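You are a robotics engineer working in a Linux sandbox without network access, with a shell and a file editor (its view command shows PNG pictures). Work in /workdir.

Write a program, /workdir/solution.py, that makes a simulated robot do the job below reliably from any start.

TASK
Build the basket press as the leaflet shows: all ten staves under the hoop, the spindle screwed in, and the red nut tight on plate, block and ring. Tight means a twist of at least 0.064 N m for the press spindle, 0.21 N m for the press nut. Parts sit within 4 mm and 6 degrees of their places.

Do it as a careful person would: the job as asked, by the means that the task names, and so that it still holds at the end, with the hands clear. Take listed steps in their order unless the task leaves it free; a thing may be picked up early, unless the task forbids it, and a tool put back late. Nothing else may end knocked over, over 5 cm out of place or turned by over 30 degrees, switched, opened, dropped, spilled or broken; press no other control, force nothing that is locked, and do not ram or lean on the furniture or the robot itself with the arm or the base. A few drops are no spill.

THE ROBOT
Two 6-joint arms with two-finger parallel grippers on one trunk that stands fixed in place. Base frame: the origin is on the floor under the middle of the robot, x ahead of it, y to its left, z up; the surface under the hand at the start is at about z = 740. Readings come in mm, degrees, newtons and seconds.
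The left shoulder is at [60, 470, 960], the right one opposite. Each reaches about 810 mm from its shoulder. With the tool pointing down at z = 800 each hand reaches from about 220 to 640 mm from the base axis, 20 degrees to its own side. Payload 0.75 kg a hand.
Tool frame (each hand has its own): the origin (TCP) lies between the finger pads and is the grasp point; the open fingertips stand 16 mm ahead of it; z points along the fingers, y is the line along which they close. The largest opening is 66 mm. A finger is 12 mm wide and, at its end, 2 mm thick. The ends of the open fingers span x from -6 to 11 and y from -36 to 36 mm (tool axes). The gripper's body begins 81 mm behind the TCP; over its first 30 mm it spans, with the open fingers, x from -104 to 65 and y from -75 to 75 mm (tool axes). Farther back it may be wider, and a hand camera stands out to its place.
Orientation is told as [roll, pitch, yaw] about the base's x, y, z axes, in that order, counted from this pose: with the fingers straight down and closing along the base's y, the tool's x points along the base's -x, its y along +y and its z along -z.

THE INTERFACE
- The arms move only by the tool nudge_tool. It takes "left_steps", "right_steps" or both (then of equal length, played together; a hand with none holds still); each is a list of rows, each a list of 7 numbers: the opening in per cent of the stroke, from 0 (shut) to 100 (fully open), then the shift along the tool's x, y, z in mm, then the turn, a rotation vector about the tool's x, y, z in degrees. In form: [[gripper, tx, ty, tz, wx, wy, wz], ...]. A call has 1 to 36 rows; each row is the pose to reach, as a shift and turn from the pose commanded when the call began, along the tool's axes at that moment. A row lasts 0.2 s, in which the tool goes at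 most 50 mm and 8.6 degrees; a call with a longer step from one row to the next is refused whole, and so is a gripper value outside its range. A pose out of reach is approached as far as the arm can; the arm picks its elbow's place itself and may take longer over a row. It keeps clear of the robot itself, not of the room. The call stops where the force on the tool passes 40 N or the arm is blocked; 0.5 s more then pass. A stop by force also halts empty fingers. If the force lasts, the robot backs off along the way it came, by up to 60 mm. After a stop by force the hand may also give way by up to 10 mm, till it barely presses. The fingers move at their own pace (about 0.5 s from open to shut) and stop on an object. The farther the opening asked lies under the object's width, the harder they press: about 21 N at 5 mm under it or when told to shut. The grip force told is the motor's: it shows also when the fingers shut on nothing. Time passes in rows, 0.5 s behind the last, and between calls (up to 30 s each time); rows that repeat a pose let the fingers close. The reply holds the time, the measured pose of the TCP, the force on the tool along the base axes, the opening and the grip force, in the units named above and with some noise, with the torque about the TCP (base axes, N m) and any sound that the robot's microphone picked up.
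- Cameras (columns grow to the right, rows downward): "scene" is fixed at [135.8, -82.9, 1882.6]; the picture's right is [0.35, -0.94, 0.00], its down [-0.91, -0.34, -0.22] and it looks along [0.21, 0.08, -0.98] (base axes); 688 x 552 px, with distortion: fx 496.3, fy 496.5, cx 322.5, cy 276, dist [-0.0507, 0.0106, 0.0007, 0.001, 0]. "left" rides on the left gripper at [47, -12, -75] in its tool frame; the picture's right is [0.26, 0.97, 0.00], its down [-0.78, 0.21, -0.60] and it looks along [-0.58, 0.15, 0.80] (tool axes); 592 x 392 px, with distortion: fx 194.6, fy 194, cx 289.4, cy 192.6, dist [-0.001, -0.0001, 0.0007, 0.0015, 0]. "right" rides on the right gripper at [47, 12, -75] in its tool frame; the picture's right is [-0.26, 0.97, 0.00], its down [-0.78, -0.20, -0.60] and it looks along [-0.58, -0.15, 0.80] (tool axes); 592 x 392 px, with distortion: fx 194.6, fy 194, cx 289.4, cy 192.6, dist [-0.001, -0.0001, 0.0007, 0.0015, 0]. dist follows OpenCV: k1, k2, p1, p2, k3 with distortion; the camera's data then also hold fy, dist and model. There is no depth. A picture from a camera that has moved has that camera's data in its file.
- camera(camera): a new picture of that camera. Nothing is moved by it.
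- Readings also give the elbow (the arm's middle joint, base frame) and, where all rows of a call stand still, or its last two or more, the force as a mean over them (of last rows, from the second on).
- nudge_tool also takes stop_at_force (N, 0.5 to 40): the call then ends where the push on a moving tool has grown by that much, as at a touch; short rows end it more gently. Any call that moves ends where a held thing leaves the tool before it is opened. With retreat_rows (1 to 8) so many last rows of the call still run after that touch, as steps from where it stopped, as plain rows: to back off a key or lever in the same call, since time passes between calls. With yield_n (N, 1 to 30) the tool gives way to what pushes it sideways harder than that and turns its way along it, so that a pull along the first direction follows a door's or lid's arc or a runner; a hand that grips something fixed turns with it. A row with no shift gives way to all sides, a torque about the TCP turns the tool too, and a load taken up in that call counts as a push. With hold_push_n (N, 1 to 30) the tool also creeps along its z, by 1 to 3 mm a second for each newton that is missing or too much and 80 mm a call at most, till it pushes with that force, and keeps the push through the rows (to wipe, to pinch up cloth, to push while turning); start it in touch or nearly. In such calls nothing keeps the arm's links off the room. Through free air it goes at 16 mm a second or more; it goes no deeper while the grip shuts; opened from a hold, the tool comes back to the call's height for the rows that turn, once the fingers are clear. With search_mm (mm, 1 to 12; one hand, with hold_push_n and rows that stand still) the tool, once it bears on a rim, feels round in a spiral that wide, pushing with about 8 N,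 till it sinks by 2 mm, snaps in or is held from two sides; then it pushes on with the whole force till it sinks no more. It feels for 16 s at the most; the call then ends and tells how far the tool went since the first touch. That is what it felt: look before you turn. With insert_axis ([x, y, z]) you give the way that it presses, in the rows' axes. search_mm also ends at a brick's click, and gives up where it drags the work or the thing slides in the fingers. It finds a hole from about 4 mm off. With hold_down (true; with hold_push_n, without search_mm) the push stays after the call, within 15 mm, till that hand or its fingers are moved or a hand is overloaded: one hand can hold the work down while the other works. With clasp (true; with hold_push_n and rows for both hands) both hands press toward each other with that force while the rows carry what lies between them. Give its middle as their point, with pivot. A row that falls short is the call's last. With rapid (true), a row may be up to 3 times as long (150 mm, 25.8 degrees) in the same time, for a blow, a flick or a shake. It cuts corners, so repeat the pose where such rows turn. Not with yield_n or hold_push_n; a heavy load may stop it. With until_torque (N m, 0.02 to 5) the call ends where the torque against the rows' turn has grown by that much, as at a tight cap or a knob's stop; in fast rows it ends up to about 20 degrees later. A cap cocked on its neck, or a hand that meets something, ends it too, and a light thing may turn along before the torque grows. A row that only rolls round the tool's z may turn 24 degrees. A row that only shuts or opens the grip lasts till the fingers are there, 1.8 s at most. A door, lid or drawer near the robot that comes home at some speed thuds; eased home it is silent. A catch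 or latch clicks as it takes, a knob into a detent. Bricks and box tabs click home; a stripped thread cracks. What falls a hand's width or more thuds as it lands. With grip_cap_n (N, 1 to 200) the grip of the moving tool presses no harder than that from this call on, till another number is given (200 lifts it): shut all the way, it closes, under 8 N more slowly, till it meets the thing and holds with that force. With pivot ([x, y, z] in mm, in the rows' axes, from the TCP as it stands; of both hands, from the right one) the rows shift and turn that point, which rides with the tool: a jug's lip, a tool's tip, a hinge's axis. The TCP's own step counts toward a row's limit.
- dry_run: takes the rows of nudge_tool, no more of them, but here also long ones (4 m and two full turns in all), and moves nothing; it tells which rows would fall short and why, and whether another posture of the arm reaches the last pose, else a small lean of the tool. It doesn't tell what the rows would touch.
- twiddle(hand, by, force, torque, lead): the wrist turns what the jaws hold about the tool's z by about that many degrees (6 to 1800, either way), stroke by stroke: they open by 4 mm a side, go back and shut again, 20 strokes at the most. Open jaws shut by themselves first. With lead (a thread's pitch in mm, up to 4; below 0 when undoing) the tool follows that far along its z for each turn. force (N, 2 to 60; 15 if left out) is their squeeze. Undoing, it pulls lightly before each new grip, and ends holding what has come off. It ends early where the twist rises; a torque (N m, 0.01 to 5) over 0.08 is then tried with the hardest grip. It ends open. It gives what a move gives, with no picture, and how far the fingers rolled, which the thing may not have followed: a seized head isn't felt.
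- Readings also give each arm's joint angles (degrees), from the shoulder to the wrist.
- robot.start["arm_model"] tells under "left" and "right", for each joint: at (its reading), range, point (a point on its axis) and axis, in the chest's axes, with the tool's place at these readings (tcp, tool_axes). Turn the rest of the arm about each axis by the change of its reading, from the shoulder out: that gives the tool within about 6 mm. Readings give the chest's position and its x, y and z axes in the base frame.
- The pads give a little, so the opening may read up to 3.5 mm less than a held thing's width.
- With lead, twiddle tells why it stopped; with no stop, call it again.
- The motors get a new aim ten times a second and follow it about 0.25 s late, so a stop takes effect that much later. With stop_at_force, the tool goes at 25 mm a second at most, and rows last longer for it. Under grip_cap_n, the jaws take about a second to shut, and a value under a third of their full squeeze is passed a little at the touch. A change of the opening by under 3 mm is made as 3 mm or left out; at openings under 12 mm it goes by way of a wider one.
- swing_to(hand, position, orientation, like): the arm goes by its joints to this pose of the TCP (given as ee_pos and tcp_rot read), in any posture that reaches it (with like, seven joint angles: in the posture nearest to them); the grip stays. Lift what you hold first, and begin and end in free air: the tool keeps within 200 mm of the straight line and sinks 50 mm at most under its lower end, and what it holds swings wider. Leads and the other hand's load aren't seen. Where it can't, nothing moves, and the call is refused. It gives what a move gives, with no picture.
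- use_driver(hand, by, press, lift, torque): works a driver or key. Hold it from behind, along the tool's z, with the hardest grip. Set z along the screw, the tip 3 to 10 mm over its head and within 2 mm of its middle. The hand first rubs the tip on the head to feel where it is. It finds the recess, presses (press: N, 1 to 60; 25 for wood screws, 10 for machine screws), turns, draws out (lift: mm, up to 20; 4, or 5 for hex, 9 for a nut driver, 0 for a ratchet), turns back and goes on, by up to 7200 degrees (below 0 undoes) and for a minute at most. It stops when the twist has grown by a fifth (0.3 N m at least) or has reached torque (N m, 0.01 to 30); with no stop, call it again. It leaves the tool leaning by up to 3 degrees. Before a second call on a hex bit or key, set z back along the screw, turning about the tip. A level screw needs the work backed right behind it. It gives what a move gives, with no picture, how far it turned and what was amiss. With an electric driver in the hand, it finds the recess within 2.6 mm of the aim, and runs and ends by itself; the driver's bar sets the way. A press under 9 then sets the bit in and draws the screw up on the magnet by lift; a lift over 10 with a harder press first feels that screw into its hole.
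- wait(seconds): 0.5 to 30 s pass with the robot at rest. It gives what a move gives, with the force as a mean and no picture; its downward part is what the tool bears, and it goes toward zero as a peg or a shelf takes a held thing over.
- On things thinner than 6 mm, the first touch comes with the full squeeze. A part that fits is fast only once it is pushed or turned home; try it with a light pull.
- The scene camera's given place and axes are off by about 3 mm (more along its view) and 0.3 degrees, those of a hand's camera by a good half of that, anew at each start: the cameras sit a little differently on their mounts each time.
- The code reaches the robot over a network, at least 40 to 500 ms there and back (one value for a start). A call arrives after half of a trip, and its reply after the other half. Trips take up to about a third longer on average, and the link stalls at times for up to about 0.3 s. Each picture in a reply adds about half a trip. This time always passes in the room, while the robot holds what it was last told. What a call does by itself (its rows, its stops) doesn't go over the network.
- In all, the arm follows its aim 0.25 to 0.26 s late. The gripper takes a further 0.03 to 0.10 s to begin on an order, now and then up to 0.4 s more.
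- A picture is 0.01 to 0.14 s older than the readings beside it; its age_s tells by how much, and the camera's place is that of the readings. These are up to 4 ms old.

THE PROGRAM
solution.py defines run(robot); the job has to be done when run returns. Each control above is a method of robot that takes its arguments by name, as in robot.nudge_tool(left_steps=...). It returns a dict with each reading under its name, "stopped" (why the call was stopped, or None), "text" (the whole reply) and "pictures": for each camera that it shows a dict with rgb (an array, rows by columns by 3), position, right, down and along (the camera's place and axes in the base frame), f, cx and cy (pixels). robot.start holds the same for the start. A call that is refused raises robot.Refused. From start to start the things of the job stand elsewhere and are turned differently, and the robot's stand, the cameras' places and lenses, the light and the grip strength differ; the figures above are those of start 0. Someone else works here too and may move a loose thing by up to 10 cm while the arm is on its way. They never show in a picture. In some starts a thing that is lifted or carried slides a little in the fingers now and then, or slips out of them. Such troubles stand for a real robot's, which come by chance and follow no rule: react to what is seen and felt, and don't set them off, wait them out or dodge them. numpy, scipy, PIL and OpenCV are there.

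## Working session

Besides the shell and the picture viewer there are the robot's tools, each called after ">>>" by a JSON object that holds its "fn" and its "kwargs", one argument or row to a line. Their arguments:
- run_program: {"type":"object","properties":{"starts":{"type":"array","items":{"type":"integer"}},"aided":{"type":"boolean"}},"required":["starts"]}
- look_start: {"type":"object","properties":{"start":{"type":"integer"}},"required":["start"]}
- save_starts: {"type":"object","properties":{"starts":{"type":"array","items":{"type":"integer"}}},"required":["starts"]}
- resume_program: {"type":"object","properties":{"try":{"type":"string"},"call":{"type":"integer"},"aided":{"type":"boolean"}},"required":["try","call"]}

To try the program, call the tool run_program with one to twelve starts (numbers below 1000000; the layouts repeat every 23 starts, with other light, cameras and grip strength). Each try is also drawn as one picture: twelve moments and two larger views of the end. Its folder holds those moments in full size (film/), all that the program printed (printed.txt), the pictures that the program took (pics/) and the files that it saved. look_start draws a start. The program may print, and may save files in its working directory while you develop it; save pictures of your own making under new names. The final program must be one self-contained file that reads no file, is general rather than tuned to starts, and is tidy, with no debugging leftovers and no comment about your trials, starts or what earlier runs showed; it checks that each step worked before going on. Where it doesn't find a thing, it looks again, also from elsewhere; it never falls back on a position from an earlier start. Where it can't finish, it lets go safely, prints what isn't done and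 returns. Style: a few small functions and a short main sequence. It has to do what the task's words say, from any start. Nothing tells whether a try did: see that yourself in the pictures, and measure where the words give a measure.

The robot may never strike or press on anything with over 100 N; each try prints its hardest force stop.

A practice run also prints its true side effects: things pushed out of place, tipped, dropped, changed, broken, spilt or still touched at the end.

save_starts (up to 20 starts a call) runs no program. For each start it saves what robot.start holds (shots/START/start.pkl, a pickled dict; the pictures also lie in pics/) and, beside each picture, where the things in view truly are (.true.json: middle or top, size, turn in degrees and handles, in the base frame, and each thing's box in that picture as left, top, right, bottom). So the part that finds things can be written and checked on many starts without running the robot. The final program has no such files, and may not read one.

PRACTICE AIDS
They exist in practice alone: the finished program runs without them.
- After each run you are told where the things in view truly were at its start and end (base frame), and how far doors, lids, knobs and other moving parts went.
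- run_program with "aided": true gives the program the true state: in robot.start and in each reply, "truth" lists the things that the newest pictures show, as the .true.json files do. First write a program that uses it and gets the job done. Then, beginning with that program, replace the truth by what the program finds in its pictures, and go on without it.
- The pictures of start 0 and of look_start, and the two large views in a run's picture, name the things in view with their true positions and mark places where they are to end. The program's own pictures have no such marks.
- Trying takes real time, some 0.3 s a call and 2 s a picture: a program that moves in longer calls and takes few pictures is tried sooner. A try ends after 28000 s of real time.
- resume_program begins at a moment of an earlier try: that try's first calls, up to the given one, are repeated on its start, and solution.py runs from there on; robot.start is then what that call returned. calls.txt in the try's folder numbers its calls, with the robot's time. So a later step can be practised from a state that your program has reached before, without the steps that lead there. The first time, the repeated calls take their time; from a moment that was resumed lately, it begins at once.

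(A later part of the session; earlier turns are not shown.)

```bash
cd /workdir; cat src/d_robot.py src/e_travel.py
```

```text
# ---------------------------------------------------------------- the robot

OPEN, EMPTY = 66., 4.             # the widest opening, and one that holds nothing
GIVE = radians([.85, .4, .35, .75, .5, 0]) / 1000     # how far the joints yield to one N mm
STRETCH = 604.                    # the longest way from shoulder to wrist at which the elbow stays bent


class Trouble(Exception):
    """A step did not go as planned."""


def sag(side, q):
    """How far each joint hangs off its command, and the half width of its friction band around that."""
    middle = radians(gravity_load(side, q) * [0, .79, .52, 4.3, 3.3, 8])
    return middle, radians([.16, .27, .38, .18, .3, .18]) + [0, .5 * abs(middle[1]), 0, 0, 0, 0]


def within_reach(side, T):
    """The tool pose, drawn toward the shoulder as far as it takes to keep the elbow from snapping through."""
    out = tf(T, (0, 0, -HAND_LENGTH)) - SHOULDER[side]
    return shifted(T, min(STRETCH - norm(out), 0) * unit(out))


class Arm:
    """Commands one arm so that its soft joints come to rest at the readings that are wanted."""

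    def __init__(self, cell, side):
        self.cell, self.side, self.held, self.opening = cell, side, None, OPEN
        start = cell.robot.start
        self.link = Linkage(cell.belief, side, np.zeros(6))
        self.read(start)
        self.mount = inv(self.told(start)) @ camera_pose(start['pictures'][side])
        self.camera = Frame(cell.belief)
        self.camera.put(self.mount, (1, 1, 1.5, .12, .12, .12), self.link)
        self.guess_aim()

    @property
    def q(self):
        return self.link.q

    def told(self, reply):
        turn = Rotation.from_euler('xyz', reply[self.side + '_tcp_rot'], degrees=True)
        return pose(turn.as_matrix() @ DOWNWARD, reply[self.side + '_ee_pos'])

    def read(self, reply):
        """Takes in the readings; the tool's pose sharpens the rounded joint angles."""
        q = radians(np.delete(reply[self.side + '_joint angles'], 2)) * JOINT_SIGN[self.side]
        T, F = self.told(reply), fk(self.side, q)
        weight = np.r_[[1 / 130] * 3, 1, 1, 1]
        A, miss = jacobian(self.side, q) * weight[:, None], np.r_[T[:3, 3] - F[:3, 3], rotvec(T[:3, :3] @ F[:3, :3].T)]
        self.link.note(q + np.linalg.solve(A.T @ A + np.eye(6), A.T @ (miss * weight)))
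        self.width, self.force = reply[self.side + '_gripper_width'], np.array(reply[self.side + '_contact_force'])
        self.torque = reply[self.side + '_wrist_torque']

    def guess_aim(self):
        self.aim, self.play = self.q - sag(self.side, self.q)[0], np.zeros(6)

    def send(self, poses):
        """Commands these poses in turn."""
        poses = [within_reach(self.side, T) for T in poses]
        for i in range(0, len(poses), 36):
            rows = [inv(fk(self.side, self.aim)) @ T for T in poses[i:i + 36]]
            rows = [[self.opening / OPEN * 100, *T[:3, 3].tolist(), *np.degrees(rotvec(T[:3, :3])).round(5).tolist()]
                    for T in rows]
            reply = self.cell.nudge(self.side, rows)
            self.aim = ik(self.side, poses[i + len(rows) - 1])
            if reply['stopped'] or 'out of reach' in reply['text']:
                self.guess_aim()
            if self.held and self.width < EMPTY:
                raise Trouble(f'the {self.held.kind} slipped from the fingers')
            if reply['stopped']:
                raise Trouble(reply['stopped'])

    def grip(self, opening):
        self.opening = min(opening, OPEN)
        self.send([fk(self.side, self.aim)] * 3)

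    def shift(self, by):
        """Shifts the command alone, to take back a push."""
        if norm(by) > 2:
            self.send([shifted(fk(self.side, self.aim), by)])

    def follow(self, path):
        """Passes these joint readings, each joint led by its friction in the way that it moves."""
        before, play, poses = self.q, self.play, [fk(self.side, self.aim)]
        for last, q in zip([before, *path], path):
            middle, band = sag(self.side, q)
            play = np.clip(play + 10 * (q - last), -band, band)
            A, B = poses[-1], fk(self.side, q - middle + play)
            n = int(max(norm(B[:3, 3] - A[:3, 3]) / 45, norm(rotvec(A[:3, :3].T @ B[:3, :3])) / .14)) + 1
            poses += [blend(A, B, (i + 1) / n) for i in range(n)]
        self.send(poses[1:])
        self.play = np.where(abs(self.q - before) > .008, play, np.clip(self.aim + middle - self.q, -band, band))

    def trace(self, poses, push=(0, 0, 0)):
        """Takes the tool through these true poses, or aims so far beyond them that it would push with that force."""
        path = [self.link.nearest(T) for T in poses]
        if any(q is None for q in path):
            raise Trouble(f'a place is out of the {self.side} arm\'s reach')
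        self.follow([q + GIVE * (push @ jacobian(self.side, q)[:3]) for q in path])

    def line(self, T, step=10):
        A = self.link.pose()
        n = int(max(norm(T[:3, 3] - A[:3, 3]) / step, norm(rotvec(A[:3, :3].T @ T[:3, :3])) / .06)) + 1
        self.trace([blend(A, T, (i + 1) / n) for i in range(n)])

    def slide(self, point, shift):
        """Moves a point that rides with the hand by a small shift, without turning the command."""
        before, aim, play, rng = self.q, self.aim, self.play, np.random.default_rng(0)
        effect = jacobian(self.side, before, point)[:3]
        cause, band = np.linalg.inv(jacobian(self.side, aim))[:, :3], sag(self.side, before)[1]
        poses, gone = [fk(self.side, aim)], np.zeros(3)
        for move in np.linspace(gone, shift, int(norm(shift) / 3) + 3)[1:]:
            best = want = move - gone
            for spread in (6, 3, 1.5, .7, .3, .1):
                shifts = np.r_[[best, 0 * best], best + rng.normal(size=(300, 3)) * spread]
                led = shifts @ cause.T + play
                result = (led - np.clip(led, -band, band)) @ effect.T
                i = ((((result - want) * [1, 1, .4]) ** 2).sum(1) + .002 * ((shifts - want) ** 2).sum(1)).argmin()
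                best = shifts[i]
            gone, play = gone + result[i], np.clip(led[i], -band, band)
            poses.append(shifted(poses[-1], best))
        self.send(poses[1:])
        moved, led = self.q - before, self.aim - aim
        self.play = np.where((abs(moved) > .0015) & (moved * led > 0), np.sign(moved) * band,
                             np.clip(self.play + led - moved, -band, band))

    def settle(self, point, goal, tolerance=.5):
        """Brings a point, given in the tool's frame, to the goal, going by the readings."""
        for _ in range(3):
            at = tf(self.link.pose(), point)
            if norm((goal - at) * [1, 1, .4]) > tolerance:
                self.slide(at, goal - at)


class Cell:
    """The robot, the things on its table, and what is known about them."""

    def __init__(self, robot):
        self.robot, self.belief, self.things, self.fitted, self.fences = robot, Belief(), [], [], []
        self.arms = [Arm(self, side) for side in SHOULDER]
        self.overhead = Frame(self.belief)
        self.overhead.put(camera_pose(robot.start['pictures']['scene']), (2.5, 2.5, 5, .25, .25, .25))
        self.work, self.failed_grips, self.rng = None, [], np.random.default_rng(0)
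        for kind in ('base', 'leaflet', 'rack', 'hoop', 'plate', 'nut', 'holder', 'block', 'ring'):
            self.add(kind)
        for slot in SLOTS:
            self.add('stave', self.the('rack'), slot, 18)
        self.add('spindle', self.the('holder'), flat(0, 0, 6), 34)

    def other(self, arm):
        return self.arms[arm is self.arms[0]]

    def add(self, kind, parent=None, local=NOWHERE, depth=0.):
        """A new thing: far away until it is found, or in its place in a parent."""
        thing = Thing(self.belief, kind)
        thing.put(local, np.multiply(IN_SEAT[kind], .5), parent)
        thing.depth = depth
        self.things.append(thing)

    def every(self, kind):
        return [thing for thing in self.things if thing.kind == kind]

    def the(self, kind):
        return self.every(kind)[0]

    def kit(self, thing):
        return [thing] + [t for t in self.things if t.parent is thing]

    def standing(self):
        return [t for t in self.things if not isinstance(t.parent, Linkage)]

    def landmarks(self):
        return [t for t in self.standing() if t.kind != 'leaflet']

    def nudge(self, side, rows):
        try:
            reply = self.robot.nudge_tool(**{side + '_steps': rows})
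        except self.robot.Refused as refusal:
            raise Trouble(f'a move was refused: {refusal}') from refusal
        for arm in self.arms:
            arm.read(reply)
        return reply

    def view(self, arm=None, picture=None):
        """A new picture from that arm's camera, or from the scene camera."""
        if picture is None:
            name = arm.side if arm else 'scene'
            picture = self.robot.camera(camera=name)['pictures'][name]
            q = ik(arm.side, camera_pose(picture) @ inv(arm.mount)) if arm else None
            if q is not None and abs(q - arm.q).max() < .1:
                arm.link.note(q)
        stances = {each.link: (each.q, each.width) for each in self.arms}
        return View(picture, arm.camera if arm else self.overhead, self.things, stances)
# ---------------------------------------------------------------- moving through free air

def leave(cell, arm):
    """Draws the hand out into the open, unless it is there."""
    space, T = Space(cell, arm), arm.link.pose()
    if space.gap(arm.q, arm.width) < ROOMY - 5:
        out = space.way_out(T, arm.width)
        say('  leave', arm.side, out)  #dbg
        if out is None:
            arm.slide(T[:3, 3], 45 * UP)
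        else:
            arm.line(shifted(T, out), 15)


def travel(cell, arm, q):
    if abs(q - arm.q).max() > .04:
        leave(cell, arm)
        path = Space(cell, arm).route(arm.q, q)
        if path is None:
            raise Trouble(f'no free way for the {arm.side} arm')
        arm.follow(path)


def park(cell, arm):
    travel(cell, arm, REST[arm.side])
    if not arm.held and arm.opening < OPEN:
        arm.grip(OPEN)


def approach(cell, arm, T, shortest):
    """Swings the hand to where a straight move leads to T. Returns the direction back from there."""
    space = Space(cell, arm)
    out = space.way_out(T, arm.width, shortest)
    out = space.way_out(T, arm.width) if out is None else out
    say('  approach', arm.side, out)  #dbg
    if out is None:
        raise Trouble(f'no room for the {arm.side} hand')
    travel(cell, arm, arm.link.solve(shifted(T, out)))
    return unit(out)


def post(cell, arm, things, postures=None):
    """Sends a free hand to where it can watch the things, clear of the other arm's postures. Returns it in a list."""
    q = None if arm.held else vantage(cell, arm, things, postures)
    if q is None or Space(cell, arm).route(arm.q, q) is None:
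        return []
    travel(cell, arm, q)
    return [arm]


def inspect(cell, things):
    """A close picture of the things, in a list, from the nearest free hand that can get one."""
    for arm in cell.arms:
        park(cell, arm)
    for arm in sorted(cell.arms, key=lambda arm: norm(things[0].pose()[:3, 3] - SHOULDER[arm.side])):
        if post(cell, arm, things):
            return [cell.view(arm)]
    return []
```

```bash
cd /workdir; cat src/e_plan.py
```

```text
# ---------------------------------------------------------------- free space

ROOMY = 18.                       # the least gap kept while swinging
REST = {side: ik(side, pose(leaning(0, 0), (270, y, 1090))) for side, y in (('left', 400), ('right', -400))}


def other_at_rest(cell, arm):
    return [REST[cell.other(arm).side]]


def joint_path(stops):
    """Even steps through these joint readings, none of which takes the hand much over 30 mm."""
    reached = np.cumsum([0, *norm(np.diff(stops, axis=0) * [650, 650, 500, 260, 300, 230], axis=1) + 1e-6])
    at = np.linspace(0, reached[-1], int(reached[-1] / 30) + 2)[1:]
    return np.array([np.interp(at, reached, angles) for angles in np.transpose(stops)]).T


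class Space:
    """What one arm has to keep clear of: things, fences, and the other arm as it stands or in the postures given."""

    def __init__(self, cell, arm, postures=None, without=(), loaded=True):
        self.arm, other = arm, cell.other(arm)
        solids = [(t.body, t.pose(), 0) for t in cell.things if t is not arm.held and t not in without]
        solids += [(b, T, 0) for b, T in [STAND, *cell.fences]]
        for q in [other.q] if postures is None else postures:
            solids += [(b, T, 12) for b, T in arm_bodies(other.side, q, other.opening, other.link.pose(q))]
        self.solids = [(b, inv(T), tf(T, b.cloud), pad) for b, T, pad in solids]
        self.centres = np.array([tf(T, b.middle) for b, T, _ in solids])
        self.radii = np.array([b.radius + pad for b, _, pad in solids])
        self.load = [(arm.held.body, arm.held.local())] if arm.held and loaded else []

    def gap(self, q, opening, gap=ROOMY):
        """The least gap at these joint readings, up to the one given."""
        tool = self.arm.link.pose(q)
        for body, T in arm_bodies(self.arm.side, q, opening, tool) + [(b, tool @ T) for b, T in self.load]:
            cloud, back = tf(T, body.cloud), inv(T)
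            gap = min(gap, cloud[:, 2].min() - TABLE)
            for i in np.flatnonzero(norm(self.centres - tf(T, body.middle), axis=1) < self.radii + body.radius + gap):
                other, to_other, points, pad = self.solids[i]
                limit = gap + pad
                gap = min(other.distance(tf(to_other, cloud), limit), body.distance(tf(back, points), limit)) - pad
        return gap

    def way_out(self, T, opening, shortest=36):
        """The straight shift that takes the hand from T into the open with most room to spare, or None."""
        q = self.arm.link.solve(T)
        if q is None:
            return None
        floor, home = min(self.gap(q, opening) - .7, 4), heading(SHOULDER[self.arm.side] - T[:3, 3])
        ways = [UP, -T[:3, 2]] + [rot(2, home + radians(a)) @ rot(1, radians(t)) @ UP
                                  for t, a in product((25, 55, 80), (0, 50, -50, 100, -100, 180))]
        best, least = None, np.inf
        for k, way in enumerate(ways):
            cost = 60. * (k > 1)
            for length in (6, 12, 24, 36, 50, 65, 80, 100, 120, 145):
                q = self.arm.link.solve(shifted(T, length * way))
                gap = -np.inf if q is None else self.gap(q, opening)
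                cost += (ROOMY - gap) ** 2 + 10
                if gap < floor or cost > least:
                    break
                total = cost + 20 * (ROOMY - gap) ** 2
                if gap > 9 and length >= shortest and total < least:
                    best, least = length * way, total
        return best

    def crowding(self, path, floor, limit):
        """What a path costs for its length and for gaps that don't grow from floor at its ends up to 40 mm."""
        cost = len(path) / 4
        for i, q in enumerate(path):
            need = min(floor + 4 * min(i, len(path) - 1 - i), 40)
            gap = self.gap(q, self.arm.width, need)
            cost += (need - gap) ** 2 / max(gap, 1)
            if gap < min(floor, 4) or cost > limit:
                return np.inf
        return cost

    def righted(self, q):
        """The readings with the wrist turned so that the load hangs upright, as far as the wrist allows."""
        T = self.arm.link.pose(q) @ pose(p=(0, 0, -HAND_LENGTH))
        axis = np.cross((T @ self.load[0][1])[:3, 2], UP)
        for share in (1, .7, .4):
            R = Rotation.from_rotvec(share * axis).as_matrix() @ T[:3, :3]
            level = self.arm.link.solve(pose(R, T[:3, 3] + HAND_LENGTH * R[:, 2]))
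            if level is not None and abs(level - q).max() < 1.2:
                return level
        return q

    def swing(self, a, b):
        """Joint readings that lead through free air from a to b, or None. An upright load is kept so."""
        upright = self.load and all((self.arm.link.pose(q) @ self.load[0][1])[2, 2] > .95 for q in (a, b))
        floor = min(self.gap(q, self.arm.width) for q in (a, b)) - 1.5
        raised, rest = np.array([0, -1., 0, 0, 0, 0]), REST[self.arm.side]
        best, least = None, np.inf
        for via, (i, j) in product(([], [rest]), sorted(product((0, .15, .35), repeat=2), key=sum)):
            path = joint_path([a, a + i * raised, *via, b + j * raised, b])
            if upright:
                path = joint_path([a, *map(self.righted, path[2:-2:3]), b])
            cost = self.crowding(path, floor, least)
            best, least = (path, cost) if cost < least else (best, least)
            if least < len(path) / 4 + 2:
                break
        return best

    def lead_out(self, q):
        """Joint readings that go straight on from q, far out into the open."""
        T = self.arm.link.pose(q)
        out = self.way_out(T, self.arm.width, 80)
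        stops = [] if out is None else [self.arm.link.solve(shifted(T, share * out)) for share in (.5, 1)]
        return [q] + [stop for stop in stops if stop is not None]

    def route(self, a, b):
        """As swing, but with straight stretches at both ends if there is no other way."""
        if (path := self.swing(a, b)) is not None:
            return path
        first, last = self.lead_out(a), self.lead_out(b)
        path = self.swing(first[-1], last[-1])
        return None if path is None else joint_path([*first, *path, *last[::-1]])


# ---------------------------------------------------------------- grips

# The slants are leans and turns of the hand that a lying part follows as the fingers close on it.
Grip = namedtuple('Grip', 'tool width spread cost slants', defaults=[[(0, 0)]])


def pinch(azimuth, tilt, low, level, y=0.):
    """Tool pose whose finger ends reach down to low and lie squarely on the part's axis at the height level."""
    slope, rise, R = np.tan(abs(tilt)) + 1e-6, level - low, leaning(azimuth, tilt)
    behind, ahead = min(rise * slope, 14), np.clip(min(rise / slope, 14 / cos(tilt) - rise * slope), 0, 14)
    forward = np.copysign(1, tilt) * np.array([cos(azimuth), sin(azimuth), 0])
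    return pose(R, (0, y, low) - forward * (ahead - behind) / 2 - R @ (PAD[int(tilt >= 0)], 0, TIP))


def family(width, spread, low, level, cost=0., azimuth=0, y=0., tilts=range(-60, 81, 10)):
    """Grips that differ in tilt; a positive tilt keeps the camera under the fingers, where it sees the part."""
    return [Grip(pinch(radians(azimuth), radians(t), low, level, y), width, spread,
                 cost + ((t - 20) / 25) ** 2 + 2 * (t < 0)) for t in tilts]


def lying(width, spread, thickness, places, roll=0, leans=(0,), yaws=(0,)):
    """Grips from above on a long part that lies on its side, at these places along it."""
    low, slants = max(thickness - 20, 3), radians(list(product(leans, yaws)))
    return [Grip(flat(0, 0, z, radians(roll)) @ pose(rot(1, -pi / 2), (thickness / 2, 0, 0))
                 @ pinch(azimuth, radians(lean) * -cos(azimuth), low, (low + thickness) / 2), width, spread,
                 k + azimuth + ((lean - 20) / 15) ** 2, slants)
            for (k, z), azimuth, lean in product(enumerate(places), (0, pi), range(0, 51, 10))]


GRIPS = {
    'stave': [g for low, level, cost in ((78, 89, 0), (86, 93, 1), (90, 95, 3))
              for g in family(10, 20, low, level, cost) + family(28, 36, low, level, cost + 1, 90)]
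    + [g for azimuth in (72, 108) for g in family(29.5, 38, 82, 90, 20, azimuth, tilts=range(40, 81, 10))],
    'hoop': [g for y in (60.3, -60.3) for g in family(16, 26, 3, 15, y=y)],
    'spindle': family(13.4, 30, 118, 132, tilts=range(0, 81, 10)),
    'plate': family(41.6, 56, 62, 75) + family(41.6, 56, 73, 81, 1),
    'block': family(52, OPEN, 5, 13),
    'ring': family(36, 50, 3, 7),
    'nut': [g for a in range(-40, 41, 20) for g in family(30, 44, 5, 14, (a / 40) ** 2, a, tilts=range(-20, 71, 10))],
}
PASSING_GRIPS = family(13.4, 30, 58, 68, -6, tilts=(70, 80))      # these leave the spindle's top to the other hand
FALLEN_GRIPS = {
    'stave': lying(10, 24, 28, (88, 72, 55), leans=(0, -15, 15, -28, 28), yaws=(0, -20, 20))
    + [g for spread in (42, 35) for g in lying(28, spread, 10, (88, 72, 55), 90, yaws=(0, -20, 20))],
    'spindle': lying(13.4, 30, 13.4, (128, 100, 63)),
}


def evenly(count):
    """Angles round the circle, each at no cost."""
    return {2 * pi * i / count: 0 for i in range(count)}


def symmetries(kind):
    """The turns after which a part looks as before."""
    turns = [flat(0, 0, 0, angle) for angle in evenly(2 if kind in ('stave', 'nut') else 24)]
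    return turns + [T @ pose(rot(0, pi), (0, 0, 100)) for T in turns if kind == 'stave']


# ---------------------------------------------------------------- choosing hand and grip

class Seat(namedtuple('Seat', 'parent local angles mouth drops sweep', defaults=[0])):
    """A place for a part, at local on parent or on the table, that takes it at any of the angles (at their cost).

    The part meets it from the height mouth on, may be let go at one of the heights drops,
    and, if it is to be screwed, is turned back by sweep and then on as far the other way.
    """

    def pose(self, height=0., angle=0.):
        return (self.parent.pose() if self.parent else np.eye(4)) @ self.local @ flat(0, 0, height, angle)

    def height(self, thing):
        return (inv(self.pose()) @ thing.pose())[2, 3]

    def under(self, thing):
        """Whether the thing is down on this seat."""
        return norm((inv(self.pose()) @ thing.pose())[:3, 3] * (.6, .6, 1)) < 4.5 and thing.upright()


End = namedtuple('End', 'cost choice poses')
Plan = namedtuple('Plan', 'cost arm grip take give')
CLEAR_RAY = rot(1, radians(-13)) @ UP      # where a hand camera looks past its fingers
HOVER = 14.                       # how high over the mouth a part arrives


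def strain(q):
    """How awkward a posture is: elbow or wrist nearly straight, a joint near its stop, or the forearm twisted."""
    if q is None or (q < JOINT_LOW).any() or (q > JOINT_HIGH).any():
        return np.inf
    near = np.maximum(radians(20) - np.minimum(q - JOINT_LOW, JOINT_HIGH - q), 0)
    return (near ** 3).sum() / radians(8) ** 3 + (q[3] / radians(70)) ** 2


def cramp(gap):
    return np.inf if gap < 1.2 else (max(0, 7 - gap) / 2) ** 2


def takes(things, grip):
    for thing in things:
        T = thing.pose()
        for turn, (lean, yaw) in product(symmetries(thing.kind), grip.slants[:1 if abs(T[2, 2]) > .5 else None]):
            pads = T @ turn @ grip.tool @ PADS
            tool = pose(rot(2, yaw) @ pads[:3, :3] @ rot(0, lean), pads[:3, 3]) @ inv(PADS)
            if tool[2, 2] < .1:
                lifted = shifted(tool, (thing.depth + 8) * UP)
                yield End(25 * abs(lean) + 35 * abs(yaw), (thing, inv(T) @ tool), [tool, lifted])


def gives(seat, grip):
    T = seat.pose()
    for (angle, cost), drop in product(seat.angles.items(), seat.drops):
        swept = [(drop, angle - share * seat.sweep) for share in (-1, -.5, .5, 1) if seat.sweep]
        poses = [T @ flat(0, 0, *stage) @ grip.tool for stage in [(drop, angle), (seat.mouth + HOVER, angle), *swept]]
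        yield End(cost + (drop - seat.drops[0]) / 5, (angle, drop), poses)


def rated(arm, ends):
    """The ends within reach, with their strain added, the easiest first."""
    bias = inv(arm.link.pose(REST[arm.side])) @ fk(arm.side, REST[arm.side])
    ends = [e._replace(cost=e.cost + max(strain(ik(arm.side, T @ bias)) for T in e.poses)) for e in ends]
    return sorted((e for e in ends if e.cost < np.inf), key=lambda e: e.cost)


def roomiest(space, grip, ends, limit):
    """Of rated ends the best once the gaps count too; its cost is infinite if none stays under limit."""
    best = End(np.inf, None, [])
    for end in ends:
        if end.cost >= min(limit, best.cost):
            break
        postures = [space.arm.link.solve(T) for T in end.poses]
        if all(q is not None for q in postures):
            cost = end.cost + cramp(min(space.gap(q, grip.spread) for q in postures))
            if cost < min(limit, best.cost) and space.way_out(end.poses[0], grip.spread) is not None:
                best = end._replace(cost=cost)
    return best


def choose(cell, things, seat, grips, arms):
    """The best plan to take one of the things and put it on the seat. Either may be left out."""
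    free, options = [End(0, None, [])], []
    for arm, grip in product(arms, grips):
        giving = rated(arm, gives(seat, grip)) if seat else free
        taking = giving and (rated(arm, takes(things, grip)) if things else free)
        if taking:
            options.append(Plan(grip.cost + taking[0].cost + giving[0].cost, arm, grip, taking, giving))
    best, spaces = Plan(60., None, None, None, None), {}
    for arm in arms:
        parked = other_at_rest(cell, arm)
        spaces[arm] = Space(cell, arm, None if cell.other(arm).held else parked), Space(cell, arm, parked, things)
    for bound, arm, grip, taking, giving in sorted(options, key=lambda plan: plan.cost):
        if bound >= best.cost:
            break
        room = best.cost - grip.cost
        give = roomiest(spaces[arm][1], grip, giving, room - taking[0].cost) if seat else free[0]
        take = roomiest(spaces[arm][0], grip, taking, room - give.cost) if things else free[0]
        if take.cost + give.cost < room:
            best = Plan(grip.cost + take.cost + give.cost, arm, grip, take, give)
    return best


def viewpoints(space, target, distances, rolls=(0,)):
    """Easy postures in the open from which the arm's camera looks at the target."""
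    arm = space.arm
    for turn, tilt, distance, roll in product(range(-45, 46, 15), (15, 35, 55, 70), distances, rolls):
        R = leaning(heading(target - SHOULDER[arm.side]) + radians(turn), radians(tilt), radians(roll))
        q = arm.link.solve(pose(R, target - R @ (distance * CLEAR_RAY + arm.mount[:3, 3])))
        if strain(q) < 6 and space.gap(q, OPEN, 30) > 29:
            yield q


def vantage(cell, arm, things, postures=None):
    """The posture in which the arm's camera sees most edges of the things, or None."""
    view = cell.view(arm, cell.robot.start['pictures'][arm.side])

    def seen(q):
        view.stances[arm.link] = q, OPEN
        return sum(np.sqrt(len(view.visible(thing, view.eye(), view.occluders())[0])) for thing in things)

    return max(viewpoints(Space(cell, arm, postures), things[0].middle(), (200, 260, 340, 450)), key=seen, default=None)
```

```bash
cd /workdir; cat src/f_fallen.py src/f_survey.py
```

```text
# ---------------------------------------------------------------- finding a long part that has fallen

SCATTER = 230.                    # how far from the hand a part may come to rest


def edge_field(image):
    """The edges of an image as doubled directions: complex numbers of a size up to 1."""
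    image = np.log(image.clip(0) + 12)
    slope = cv2.Sobel(image, -1, 1, 0) - 1j * cv2.Sobel(image, -1, 0, 1)
    return ((slope ** 2).sum(2) / ((abs(slope) ** 2).sum(2) + .25)).astype(np.complex64)


class Clue:
    """The sharp edges in a picture that neither the known things nor the leaflet's drawings account for."""

    def __init__(self, view, things, leaflet):
        self.view, self.eye, screens = view, view.eye(), view.occluders()
        if view.fit(things, commit=False):
            self.eye = view.last.eye
        field, known = edge_field(view.image + 40), np.zeros((*view.image.shape[:2], 2), np.float32)
        field = gaussian_filter(field, .6) - gaussian_filter(field, 2.5)
        for a, middle, b in np.vstack([view.visible(thing, self.eye, screens)[1] for thing in things]):
            way = -2 * heading((b - a)[::-1])
            cv2.line(known, *np.rint([2 * a - middle, 2 * b - middle]).astype(int), (cos(way), sin(way)), 2)
        alike = (field * (known @ [1, 1j])).real.clip(0) / (abs(field) + 1e-6)
        field *= (1 - alike ** 2) / (gaussian_filter(abs(field), 5) + .06)
        rays = view.rays(np.argwhere(np.ones(field.shape))[:, ::-1].astype(float))
        back = inv(leaflet.pose()) @ self.eye
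        field[leaflet.body.solids[0].hides(back[:3, 3], tf(back, 2000 * rays), 4).reshape(field.shape)] = 0
        self.field = np.pad(field[1:-1, 1:-1], 1)

    def support(self, points, directions):
        """How well it shows edges that pass these points in these directions; a mean over each row."""
        uv = self.view.project(points, self.eye)
        way = np.angle((self.view.project(points + directions, self.eye) - uv) @ [1j, 1])
        column, row = np.moveaxis(np.rint(uv).clip(0, np.array(self.field.shape[::-1]) - 1).astype(int), -1, 0)
        return (self.field[row, column] * np.exp(-2j * way)).real.clip(-1, 1).mean(-1)

    def lines(self, length, near):
        """For each straight edge in the picture, the places in space (pairs of ends) where it may lie."""
        heights = TABLE + np.array([h for h in product(np.arange(2, 175, 3.5), repeat=2) if min(h) < 80])
        for segment in cv2.createLineSegmentDetector(quant=1).detect(self.view.image[..., 1].astype(np.uint8))[0]:
            rays = self.view.rays(segment.reshape(2, 2)) @ self.eye[:3, :3].T
            ends = self.eye[:3, 3] + rays * ((heights - self.eye[2, 3]) / np.minimum(rays[:, 2], -.01))[..., None]
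            span, away = norm(ends[:, 1] - ends[:, 0], axis=1), norm((ends.mean(1) - near)[:, :2], axis=1)
            ends = ends[(span > .3 * length) & (span < 1.1 * length) & (away < SCATTER)]
            if len(ends) and norm(segment[0, :2] - segment[0, 2:]) > 12 and line_support([self], ends[:1]) > .2:
                yield ends


def line_support(clues, ends):
    points = np.linspace(ends[:, 0], ends[:, 1], 11, axis=1)[:, 1:-1]
    return sum(clue.support(points, .01 * np.diff(ends, axis=1)) for clue in clues)


def rested(T, body):
    """The pose of a body's middle, set square and down on the table where it nearly is so."""
    up = T[2, :3] * (abs(T[2, :3]) > (.2, .2, .07))
    T = T @ twist(np.r_[0, 0, 0, np.cross(unit(up), T[2, :3])])
    floating = tf(T, body.cloud - body.middle)[:, 2].min() - TABLE
    return shifted(T, -floating * (floating < 4) * UP)


def likeliest(clues, size, turns, middles, count):
    """Of these poses of a bar of that size, the few whose edges show best and that can be at rest, with their merit."""
    sides = list(product((-.5, .5), (-.5, .5), np.linspace(-.44, .44, 7)))
    ends = list(product((-.25, .25), (-.5, .5), (-.48, .48)))
    axes, directions = turns.as_matrix().swapaxes(1, 2), np.array([UP] * len(sides) + [(1, 0, 0)] * len(ends))
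    points = (np.array(sides + ends) * size) @ axes + middles[:, None]
    up, floating = axes[..., 2], points[..., 2].min(1) - TABLE
    unrest = .4 * abs(up[:, 0] * up[:, 1]) + .4 * np.minimum(abs(up[:, 2]), .1)
    unrest += .01 * np.minimum(abs(floating), 4 - floating.clip(None, 0))
    merit = np.mean([clue.support(points, directions @ axes) for clue in clues], axis=0) - unrest
    order = np.argsort(-merit)[:count]
    return merit[order], turns[order], middles[order]


def rough_places(clues, size, near):
    """For each of the best straight edges in the pictures, the likeliest pose of a bar that has it for an edge."""
    corners, lines = np.tile(np.multiply([(-.5, -.5, 0)] * 2 + [(-.5, .5, 0)] * 2, size), (24, 1)), []
    for ends in (ends for clue in clues for ends in clue.lines(size[2], near)):
        merit = line_support(clues, ends) * norm(ends[:, 1] - ends[:, 0], axis=1) ** .5
        lines += [(merit[i], ends[i]) for i in np.argsort(-merit)[:2]]
    for _, (a, b) in sorted(lines, key=lambda line: -line[0])[:200]:
        way = unit(b - a)
        rolls = Rotation.from_euler('zyz', [(r, np.arccos(way[2]), heading(way)) for r in evenly(24) for _ in range(4)])
        middles = np.tile([a + way * size[2] / 2, b - way * size[2] / 2], (48, 1))
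        yield likeliest(clues, size, rolls, middles + rolls.apply(corners), 1)


def toppled(cell, thing, views):
    """Poses of its middle in which a long part that is lost may lie, lean or stand, the likeliest first."""
    others, size = [t for t in cell.landmarks() if t is not thing], thing.body.high - thing.body.low
    clues, rng, tried = [Clue(view, others, cell.the('leaflet')) for view in views], np.random.default_rng(0), []
    solids = [(t.body, t.pose()) for t in others] + cell.fences
    for merit, turns, middles in sorted(rough_places(clues, size, thing.lost_at), key=lambda place: -place[0][0]):
        T = pose(turns[0].as_matrix(), middles[0]) @ pose(p=-thing.body.middle)
        if len(tried) < 40 and all(body.distance(tf(inv(at) @ T, thing.body.cloud), 1) > -6 for body, at in solids):
            for spread in (2, 1.5, 1, .7, .5):
                i = rng.integers(len(turns), size=150)
                shift, turn = np.hsplit(spread * rng.normal(size=(150, 6)) * (1, 1, 3, .02, .02, .12), 2)
                turns, middles = turns[i] * Rotation.from_rotvec(turn), middles[i] + turns[i].apply(shift)
                merit, turns, middles = likeliest(clues, size, turns, middles, 5)
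            tried.append((merit[0], pose(turns[0].as_matrix(), middles[0])))
    tried.sort(key=lambda trial: -trial[0])
    for i, (merit, T) in enumerate(tried):
        if all(norm(T[:3, 3] - better[:3, 3]) > 6 for _, better in tried[:i]):
            thing.merit = merit  #dbg
            yield rested(T, thing.body)


def tell_ends(views, spindle):
    """Of the two ways round that the spindle may lie, takes that in which the stub at its foot shows best."""
    eyes = [(view, view.last.eye) for view in views if view.fit([spindle], commit=False)]

    def sharpness(rest):
        spindle.rest, total = rest, 0
        for view, eye in eyes:
            middles, uv = view.visible(spindle, eye, view.occluders())
            stub = uv[tf(inv(spindle.pose()), middles)[:, 2] < 9.5]
            if len(stub):
                step = view.contrast(stub, normals(stub), 1)[1][:, 1:-1].max(1)
                total += np.mean(step / (step + 4))
        return total

    spindle.rest = max([spindle.rest, spindle.rest @ pose(rot(0, pi), 2 * spindle.body.middle)], key=sharpness)
# ---------------------------------------------------------------- finding things

MESH = 2.                         # mm per cell of the maps
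BENCH = (130, 898), (-700, 596)
YAWS = {'base': range(-18, 18, 6), 'leaflet': range(-8, 9, 2), 'rack': range(0, 180, 3), 'nut': range(0, 180, 8),
        'holder': range(0, 90, 10)}
STATIONS = [[(350, 360, -5, -8), (450, 360, 22, -8), (450, 100, 22, -8), (350, 100, -5, -8)],     # x, y, tilt, azimuth
            [(300, 230, -15, -8), (540, 420, 45, 0), (540, 220, 45, -8), (480, 40, 38, -25)]]
UNSEEN = Body(box((200, 900), (-700, 900), (TABLE, 915))), np.eye(4)
NEXT_DOOR = 440.                  # how far to the left of the base the next workplace begins
NEXT_WORKPLACE = Body(box((150, 900), (NEXT_DOOR, 1200), (TABLE, 860)), box((150, 900), (700, 1200), (TABLE, 960)))


def plan_edges(parts):
    """The level edges that show from above, by height: places and doubled directions, as complex numbers."""
    eye, out = np.array([0, 0, 1e5]), {}
    solids = [(solid, T) for body, T in parts for solid in body.solids]
    lines = [tf(T, line) for solid, T in solids for line in solid.edges(tf(inv(T), eye))]
    for a, b in (pair for line in lines for pair in pairwise(line) if abs(pair[0][2] - pair[1][2]) < .1):
        n = int(norm(b - a) / MESH) + 1
        points = a + (np.arange(n)[:, None] + .5) / n * (b - a)
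        hidden = np.any([solid.hides(tf(inv(T), eye), tf(inv(T), points), -.6) for solid, T in solids], axis=0)
        for x, y, z in points[~hidden]:
            out.setdefault(round(z / 4) * 4, []).append((x + 1j * y, norm(b - a) / n * np.exp(2j * heading(b - a))))
    return {z: np.array(edges).T for z, edges in out.items()}


def edge_map(view, X, Y, z):
    """The picture's edges laid onto the plane at that height, as doubled directions."""
    uv = view.project(np.dstack([X, Y, np.full_like(X, TABLE + z)]), view.eye())
    return edge_field(view.sample(uv)) * view.inside(uv)


def match_map(edges, spectra, yaw, slack):
    """How well the edges, turned by yaw, match all pictures at each place, give or take slack."""
    total, stencils, size = sum(abs(d).sum() for _, d in edges.values()), {}, 2 * int(slack / MESH) + 1
    for z, (places, directions) in edges.items():
        stencil, at = np.zeros_like(spectra[0][z]), np.round(places * np.exp(1j * yaw) / MESH)
        np.add.at(stencil, (at.real.astype(int), at.imag.astype(int)), directions * np.exp(2j * yaw) / total)
        stencils[z] = fft2(stencil).conj()
    matches = (ifft2(sum(spectrum[z] * stencils[z] for z in edges)).real.clip(0) for spectrum in spectra)
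    return cv2.blur(sum(cv2.dilate(m, np.ones((size, size))) ** 2 for m in matches), (size // 2 | 1,) * 2)


def candidates(cell, thing, views, slack):
    """Places on the table where the thing may stand, the likeliest first."""
    kit = cell.kit(thing)
    edges = plan_edges([(thing.body, np.eye(4))] + [(t.body, t.local()) for t in kit[1:]])
    X, Y = np.meshgrid(*[np.arange(*span, MESH) for span in BENCH], indexing='ij')
    spectra = [{z: fft2(edge_map(view, X, Y, z)) for z in edges} for view in views]
    score, turned = np.zeros_like(X), np.zeros_like(X)
    for yaw in radians(YAWS.get(thing.kind, [0])):
        match = match_map(edges, spectra, yaw, slack)
        turned[match > score], score = yaw, np.maximum(score, match)
    score[Y > cell.the('base').pose()[1, 3] + NEXT_DOOR] = 0
    ground = np.c_[X.ravel(), Y.ravel(), np.full(X.size, TABLE + 3)]
    for other in (t for t in cell.things if t not in kit and t.parent is None):
        points = tf(inv(other.pose()), ground)
        score[np.min([s.distance(points) for s in other.body.solids], axis=0).reshape(X.shape) < 8] = 0
    while score.max() > 0:
        best = np.unravel_index(score.argmax(), score.shape)
        yield flat(X[best], Y[best], TABLE, turned[best])
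        score[np.hypot(X - X[best], Y - Y[best]) < 25] = 0


def find(cell, thing, views):
    """Looks for a thing that stands on the table. Returns whether it is there."""
    belief, slack, trials = cell.belief, 24 if thing.kind == 'base' else 8, []
    sigma = (slack * .7, 25 if thing.kind == 'leaflet' else slack * .7, .2, .1, .1, 4)
    x, P = belief.x, belief.P
    for T in islice(candidates(cell, thing, views, slack), 4):
        belief.x, belief.P = x, P
        thing.put(T, sigma)
        trials.append((fit_all(views, cell.kit(thing), .55), T, belief.x, belief.P))
        if trials[-1][0] > .8:
            break
    say('  find', thing.kind, [(round(float(t[0]), 2), t[1][:2, 3].tolist()) for t in trials])  #dbg
    for share, T, *state in sorted(trials, key=lambda trial: -trial[0])[:2]:
        thing.put(T, sigma)
        belief.x, belief.P = state
        if thing.kind == 'leaflet' and share > .3:      # an obstacle only: its shape is too rough to learn from
            T, belief.x, belief.P = thing.pose(), x, P
            thing.put(T, ON_TABLE)
            return True
        if share > .55 or share > .3 and refit(inspect(cell, cell.kit(thing)), cell.kit(thing), [thing]) > SEEN:
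            return True
    belief.x, belief.P = x, P
    thing.put(NOWHERE, sigma)
    return False


def scan(cell, stations):
    """Pictures of the table: one from above with the arms out of the way, and one from each hand at each station."""
    for arm in sorted(cell.arms, key=lambda arm: -abs(arm.link.pose()[1, 3])):
        park(cell, arm)
    views = [cell.view()]
    for arm in (arm for arm in cell.arms if not arm.held):
        side = np.sign(SHOULDER[arm.side][1])
        for x, y, tilt, azimuth in stations:
            q = arm.link.solve(pose(leaning(side * radians(azimuth), radians(tilt)), (x, side * y, 985)))
            if q is not None:
                travel(cell, arm, q)
                views.append(cell.view(arm))
        park(cell, arm)
    return views


def look_around(cell, target):
    """Pictures of a place from directions that lie far apart, never twice the same."""
    for arm in cell.arms:
        park(cell, arm)
    views, target = [cell.view()], target + cell.rng.normal(size=3) * 10
    for arm, count in zip(sorted(cell.arms, key=lambda arm: -norm(target - SHOULDER[arm.side])), (4, 7)):
        def novelty(q):
            ray = unit(tf(arm.link.pose(q), arm.mount[:3, 3]) - target)
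            apart = min(norm(ray - unit(view.eye()[:3, 3] - target)) for view in views)
            return apart + ray[2] / 2 + cell.rng.random() / 10

        postures = list(viewpoints(Space(cell, arm), target, (260, 340)))
        while postures and len(views) < count:
            postures.sort(key=novelty)
            with suppress(Trouble):
                travel(cell, arm, postures.pop())
                views.append(cell.view(arm))
                refit(views[-1:], cell.landmarks(), [arm.link])
        park(cell, arm)
    return views


def survey(cell, things):
    """Finds these things, wherever they stand. Till then the arms keep above all that may be on the table."""
    views = []
    cell.fences.append(UNSEEN)
    try:
        for stations in STATIONS:
            views += scan(cell, stations)
            things = [thing for thing in things if not find(cell, thing, views)]
            if not things:
                return
    finally:
        cell.fences.pop()
    raise Trouble('not found: ' + ', '.join(thing.kind for thing in things))


def calibrate(cell, arm):
    """Looks at the base from those postures in which the hand's place is least sure."""
    postures = list(viewpoints(Space(cell, arm), cell.the('base').pose()[:3, 3], [330], (0, 60, -60, 120, -120)))
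    for _ in range(4):
        say('  doubt', np.percentile([arm.link.doubt(q) for q in postures], [0, 50, 100]), len(postures))  #dbg
        postures.sort(key=lambda q: arm.link.doubt(q) * cell.rng.uniform(.95, 1))
        travel(cell, arm, postures.pop())
        before = arm.link.pose()  #dbg
        refit([cell.view(arm)], cell.landmarks(), [arm.link])
        say('  calibrated', np.degrees(arm.q), err(arm.link.pose(), before))  #dbg
    park(cell, arm)


def find_parts(cell):
    survey(cell, [thing for thing in cell.things if thing.parent is None])
    base = cell.the('base')
    cell.fences = [(NEXT_WORKPLACE, flat(0, base.pose()[1, 3], 0)), (leaflet_body(900), cell.the('leaflet').pose())]
    for arm in cell.arms:
        calibrate(cell, arm)
```

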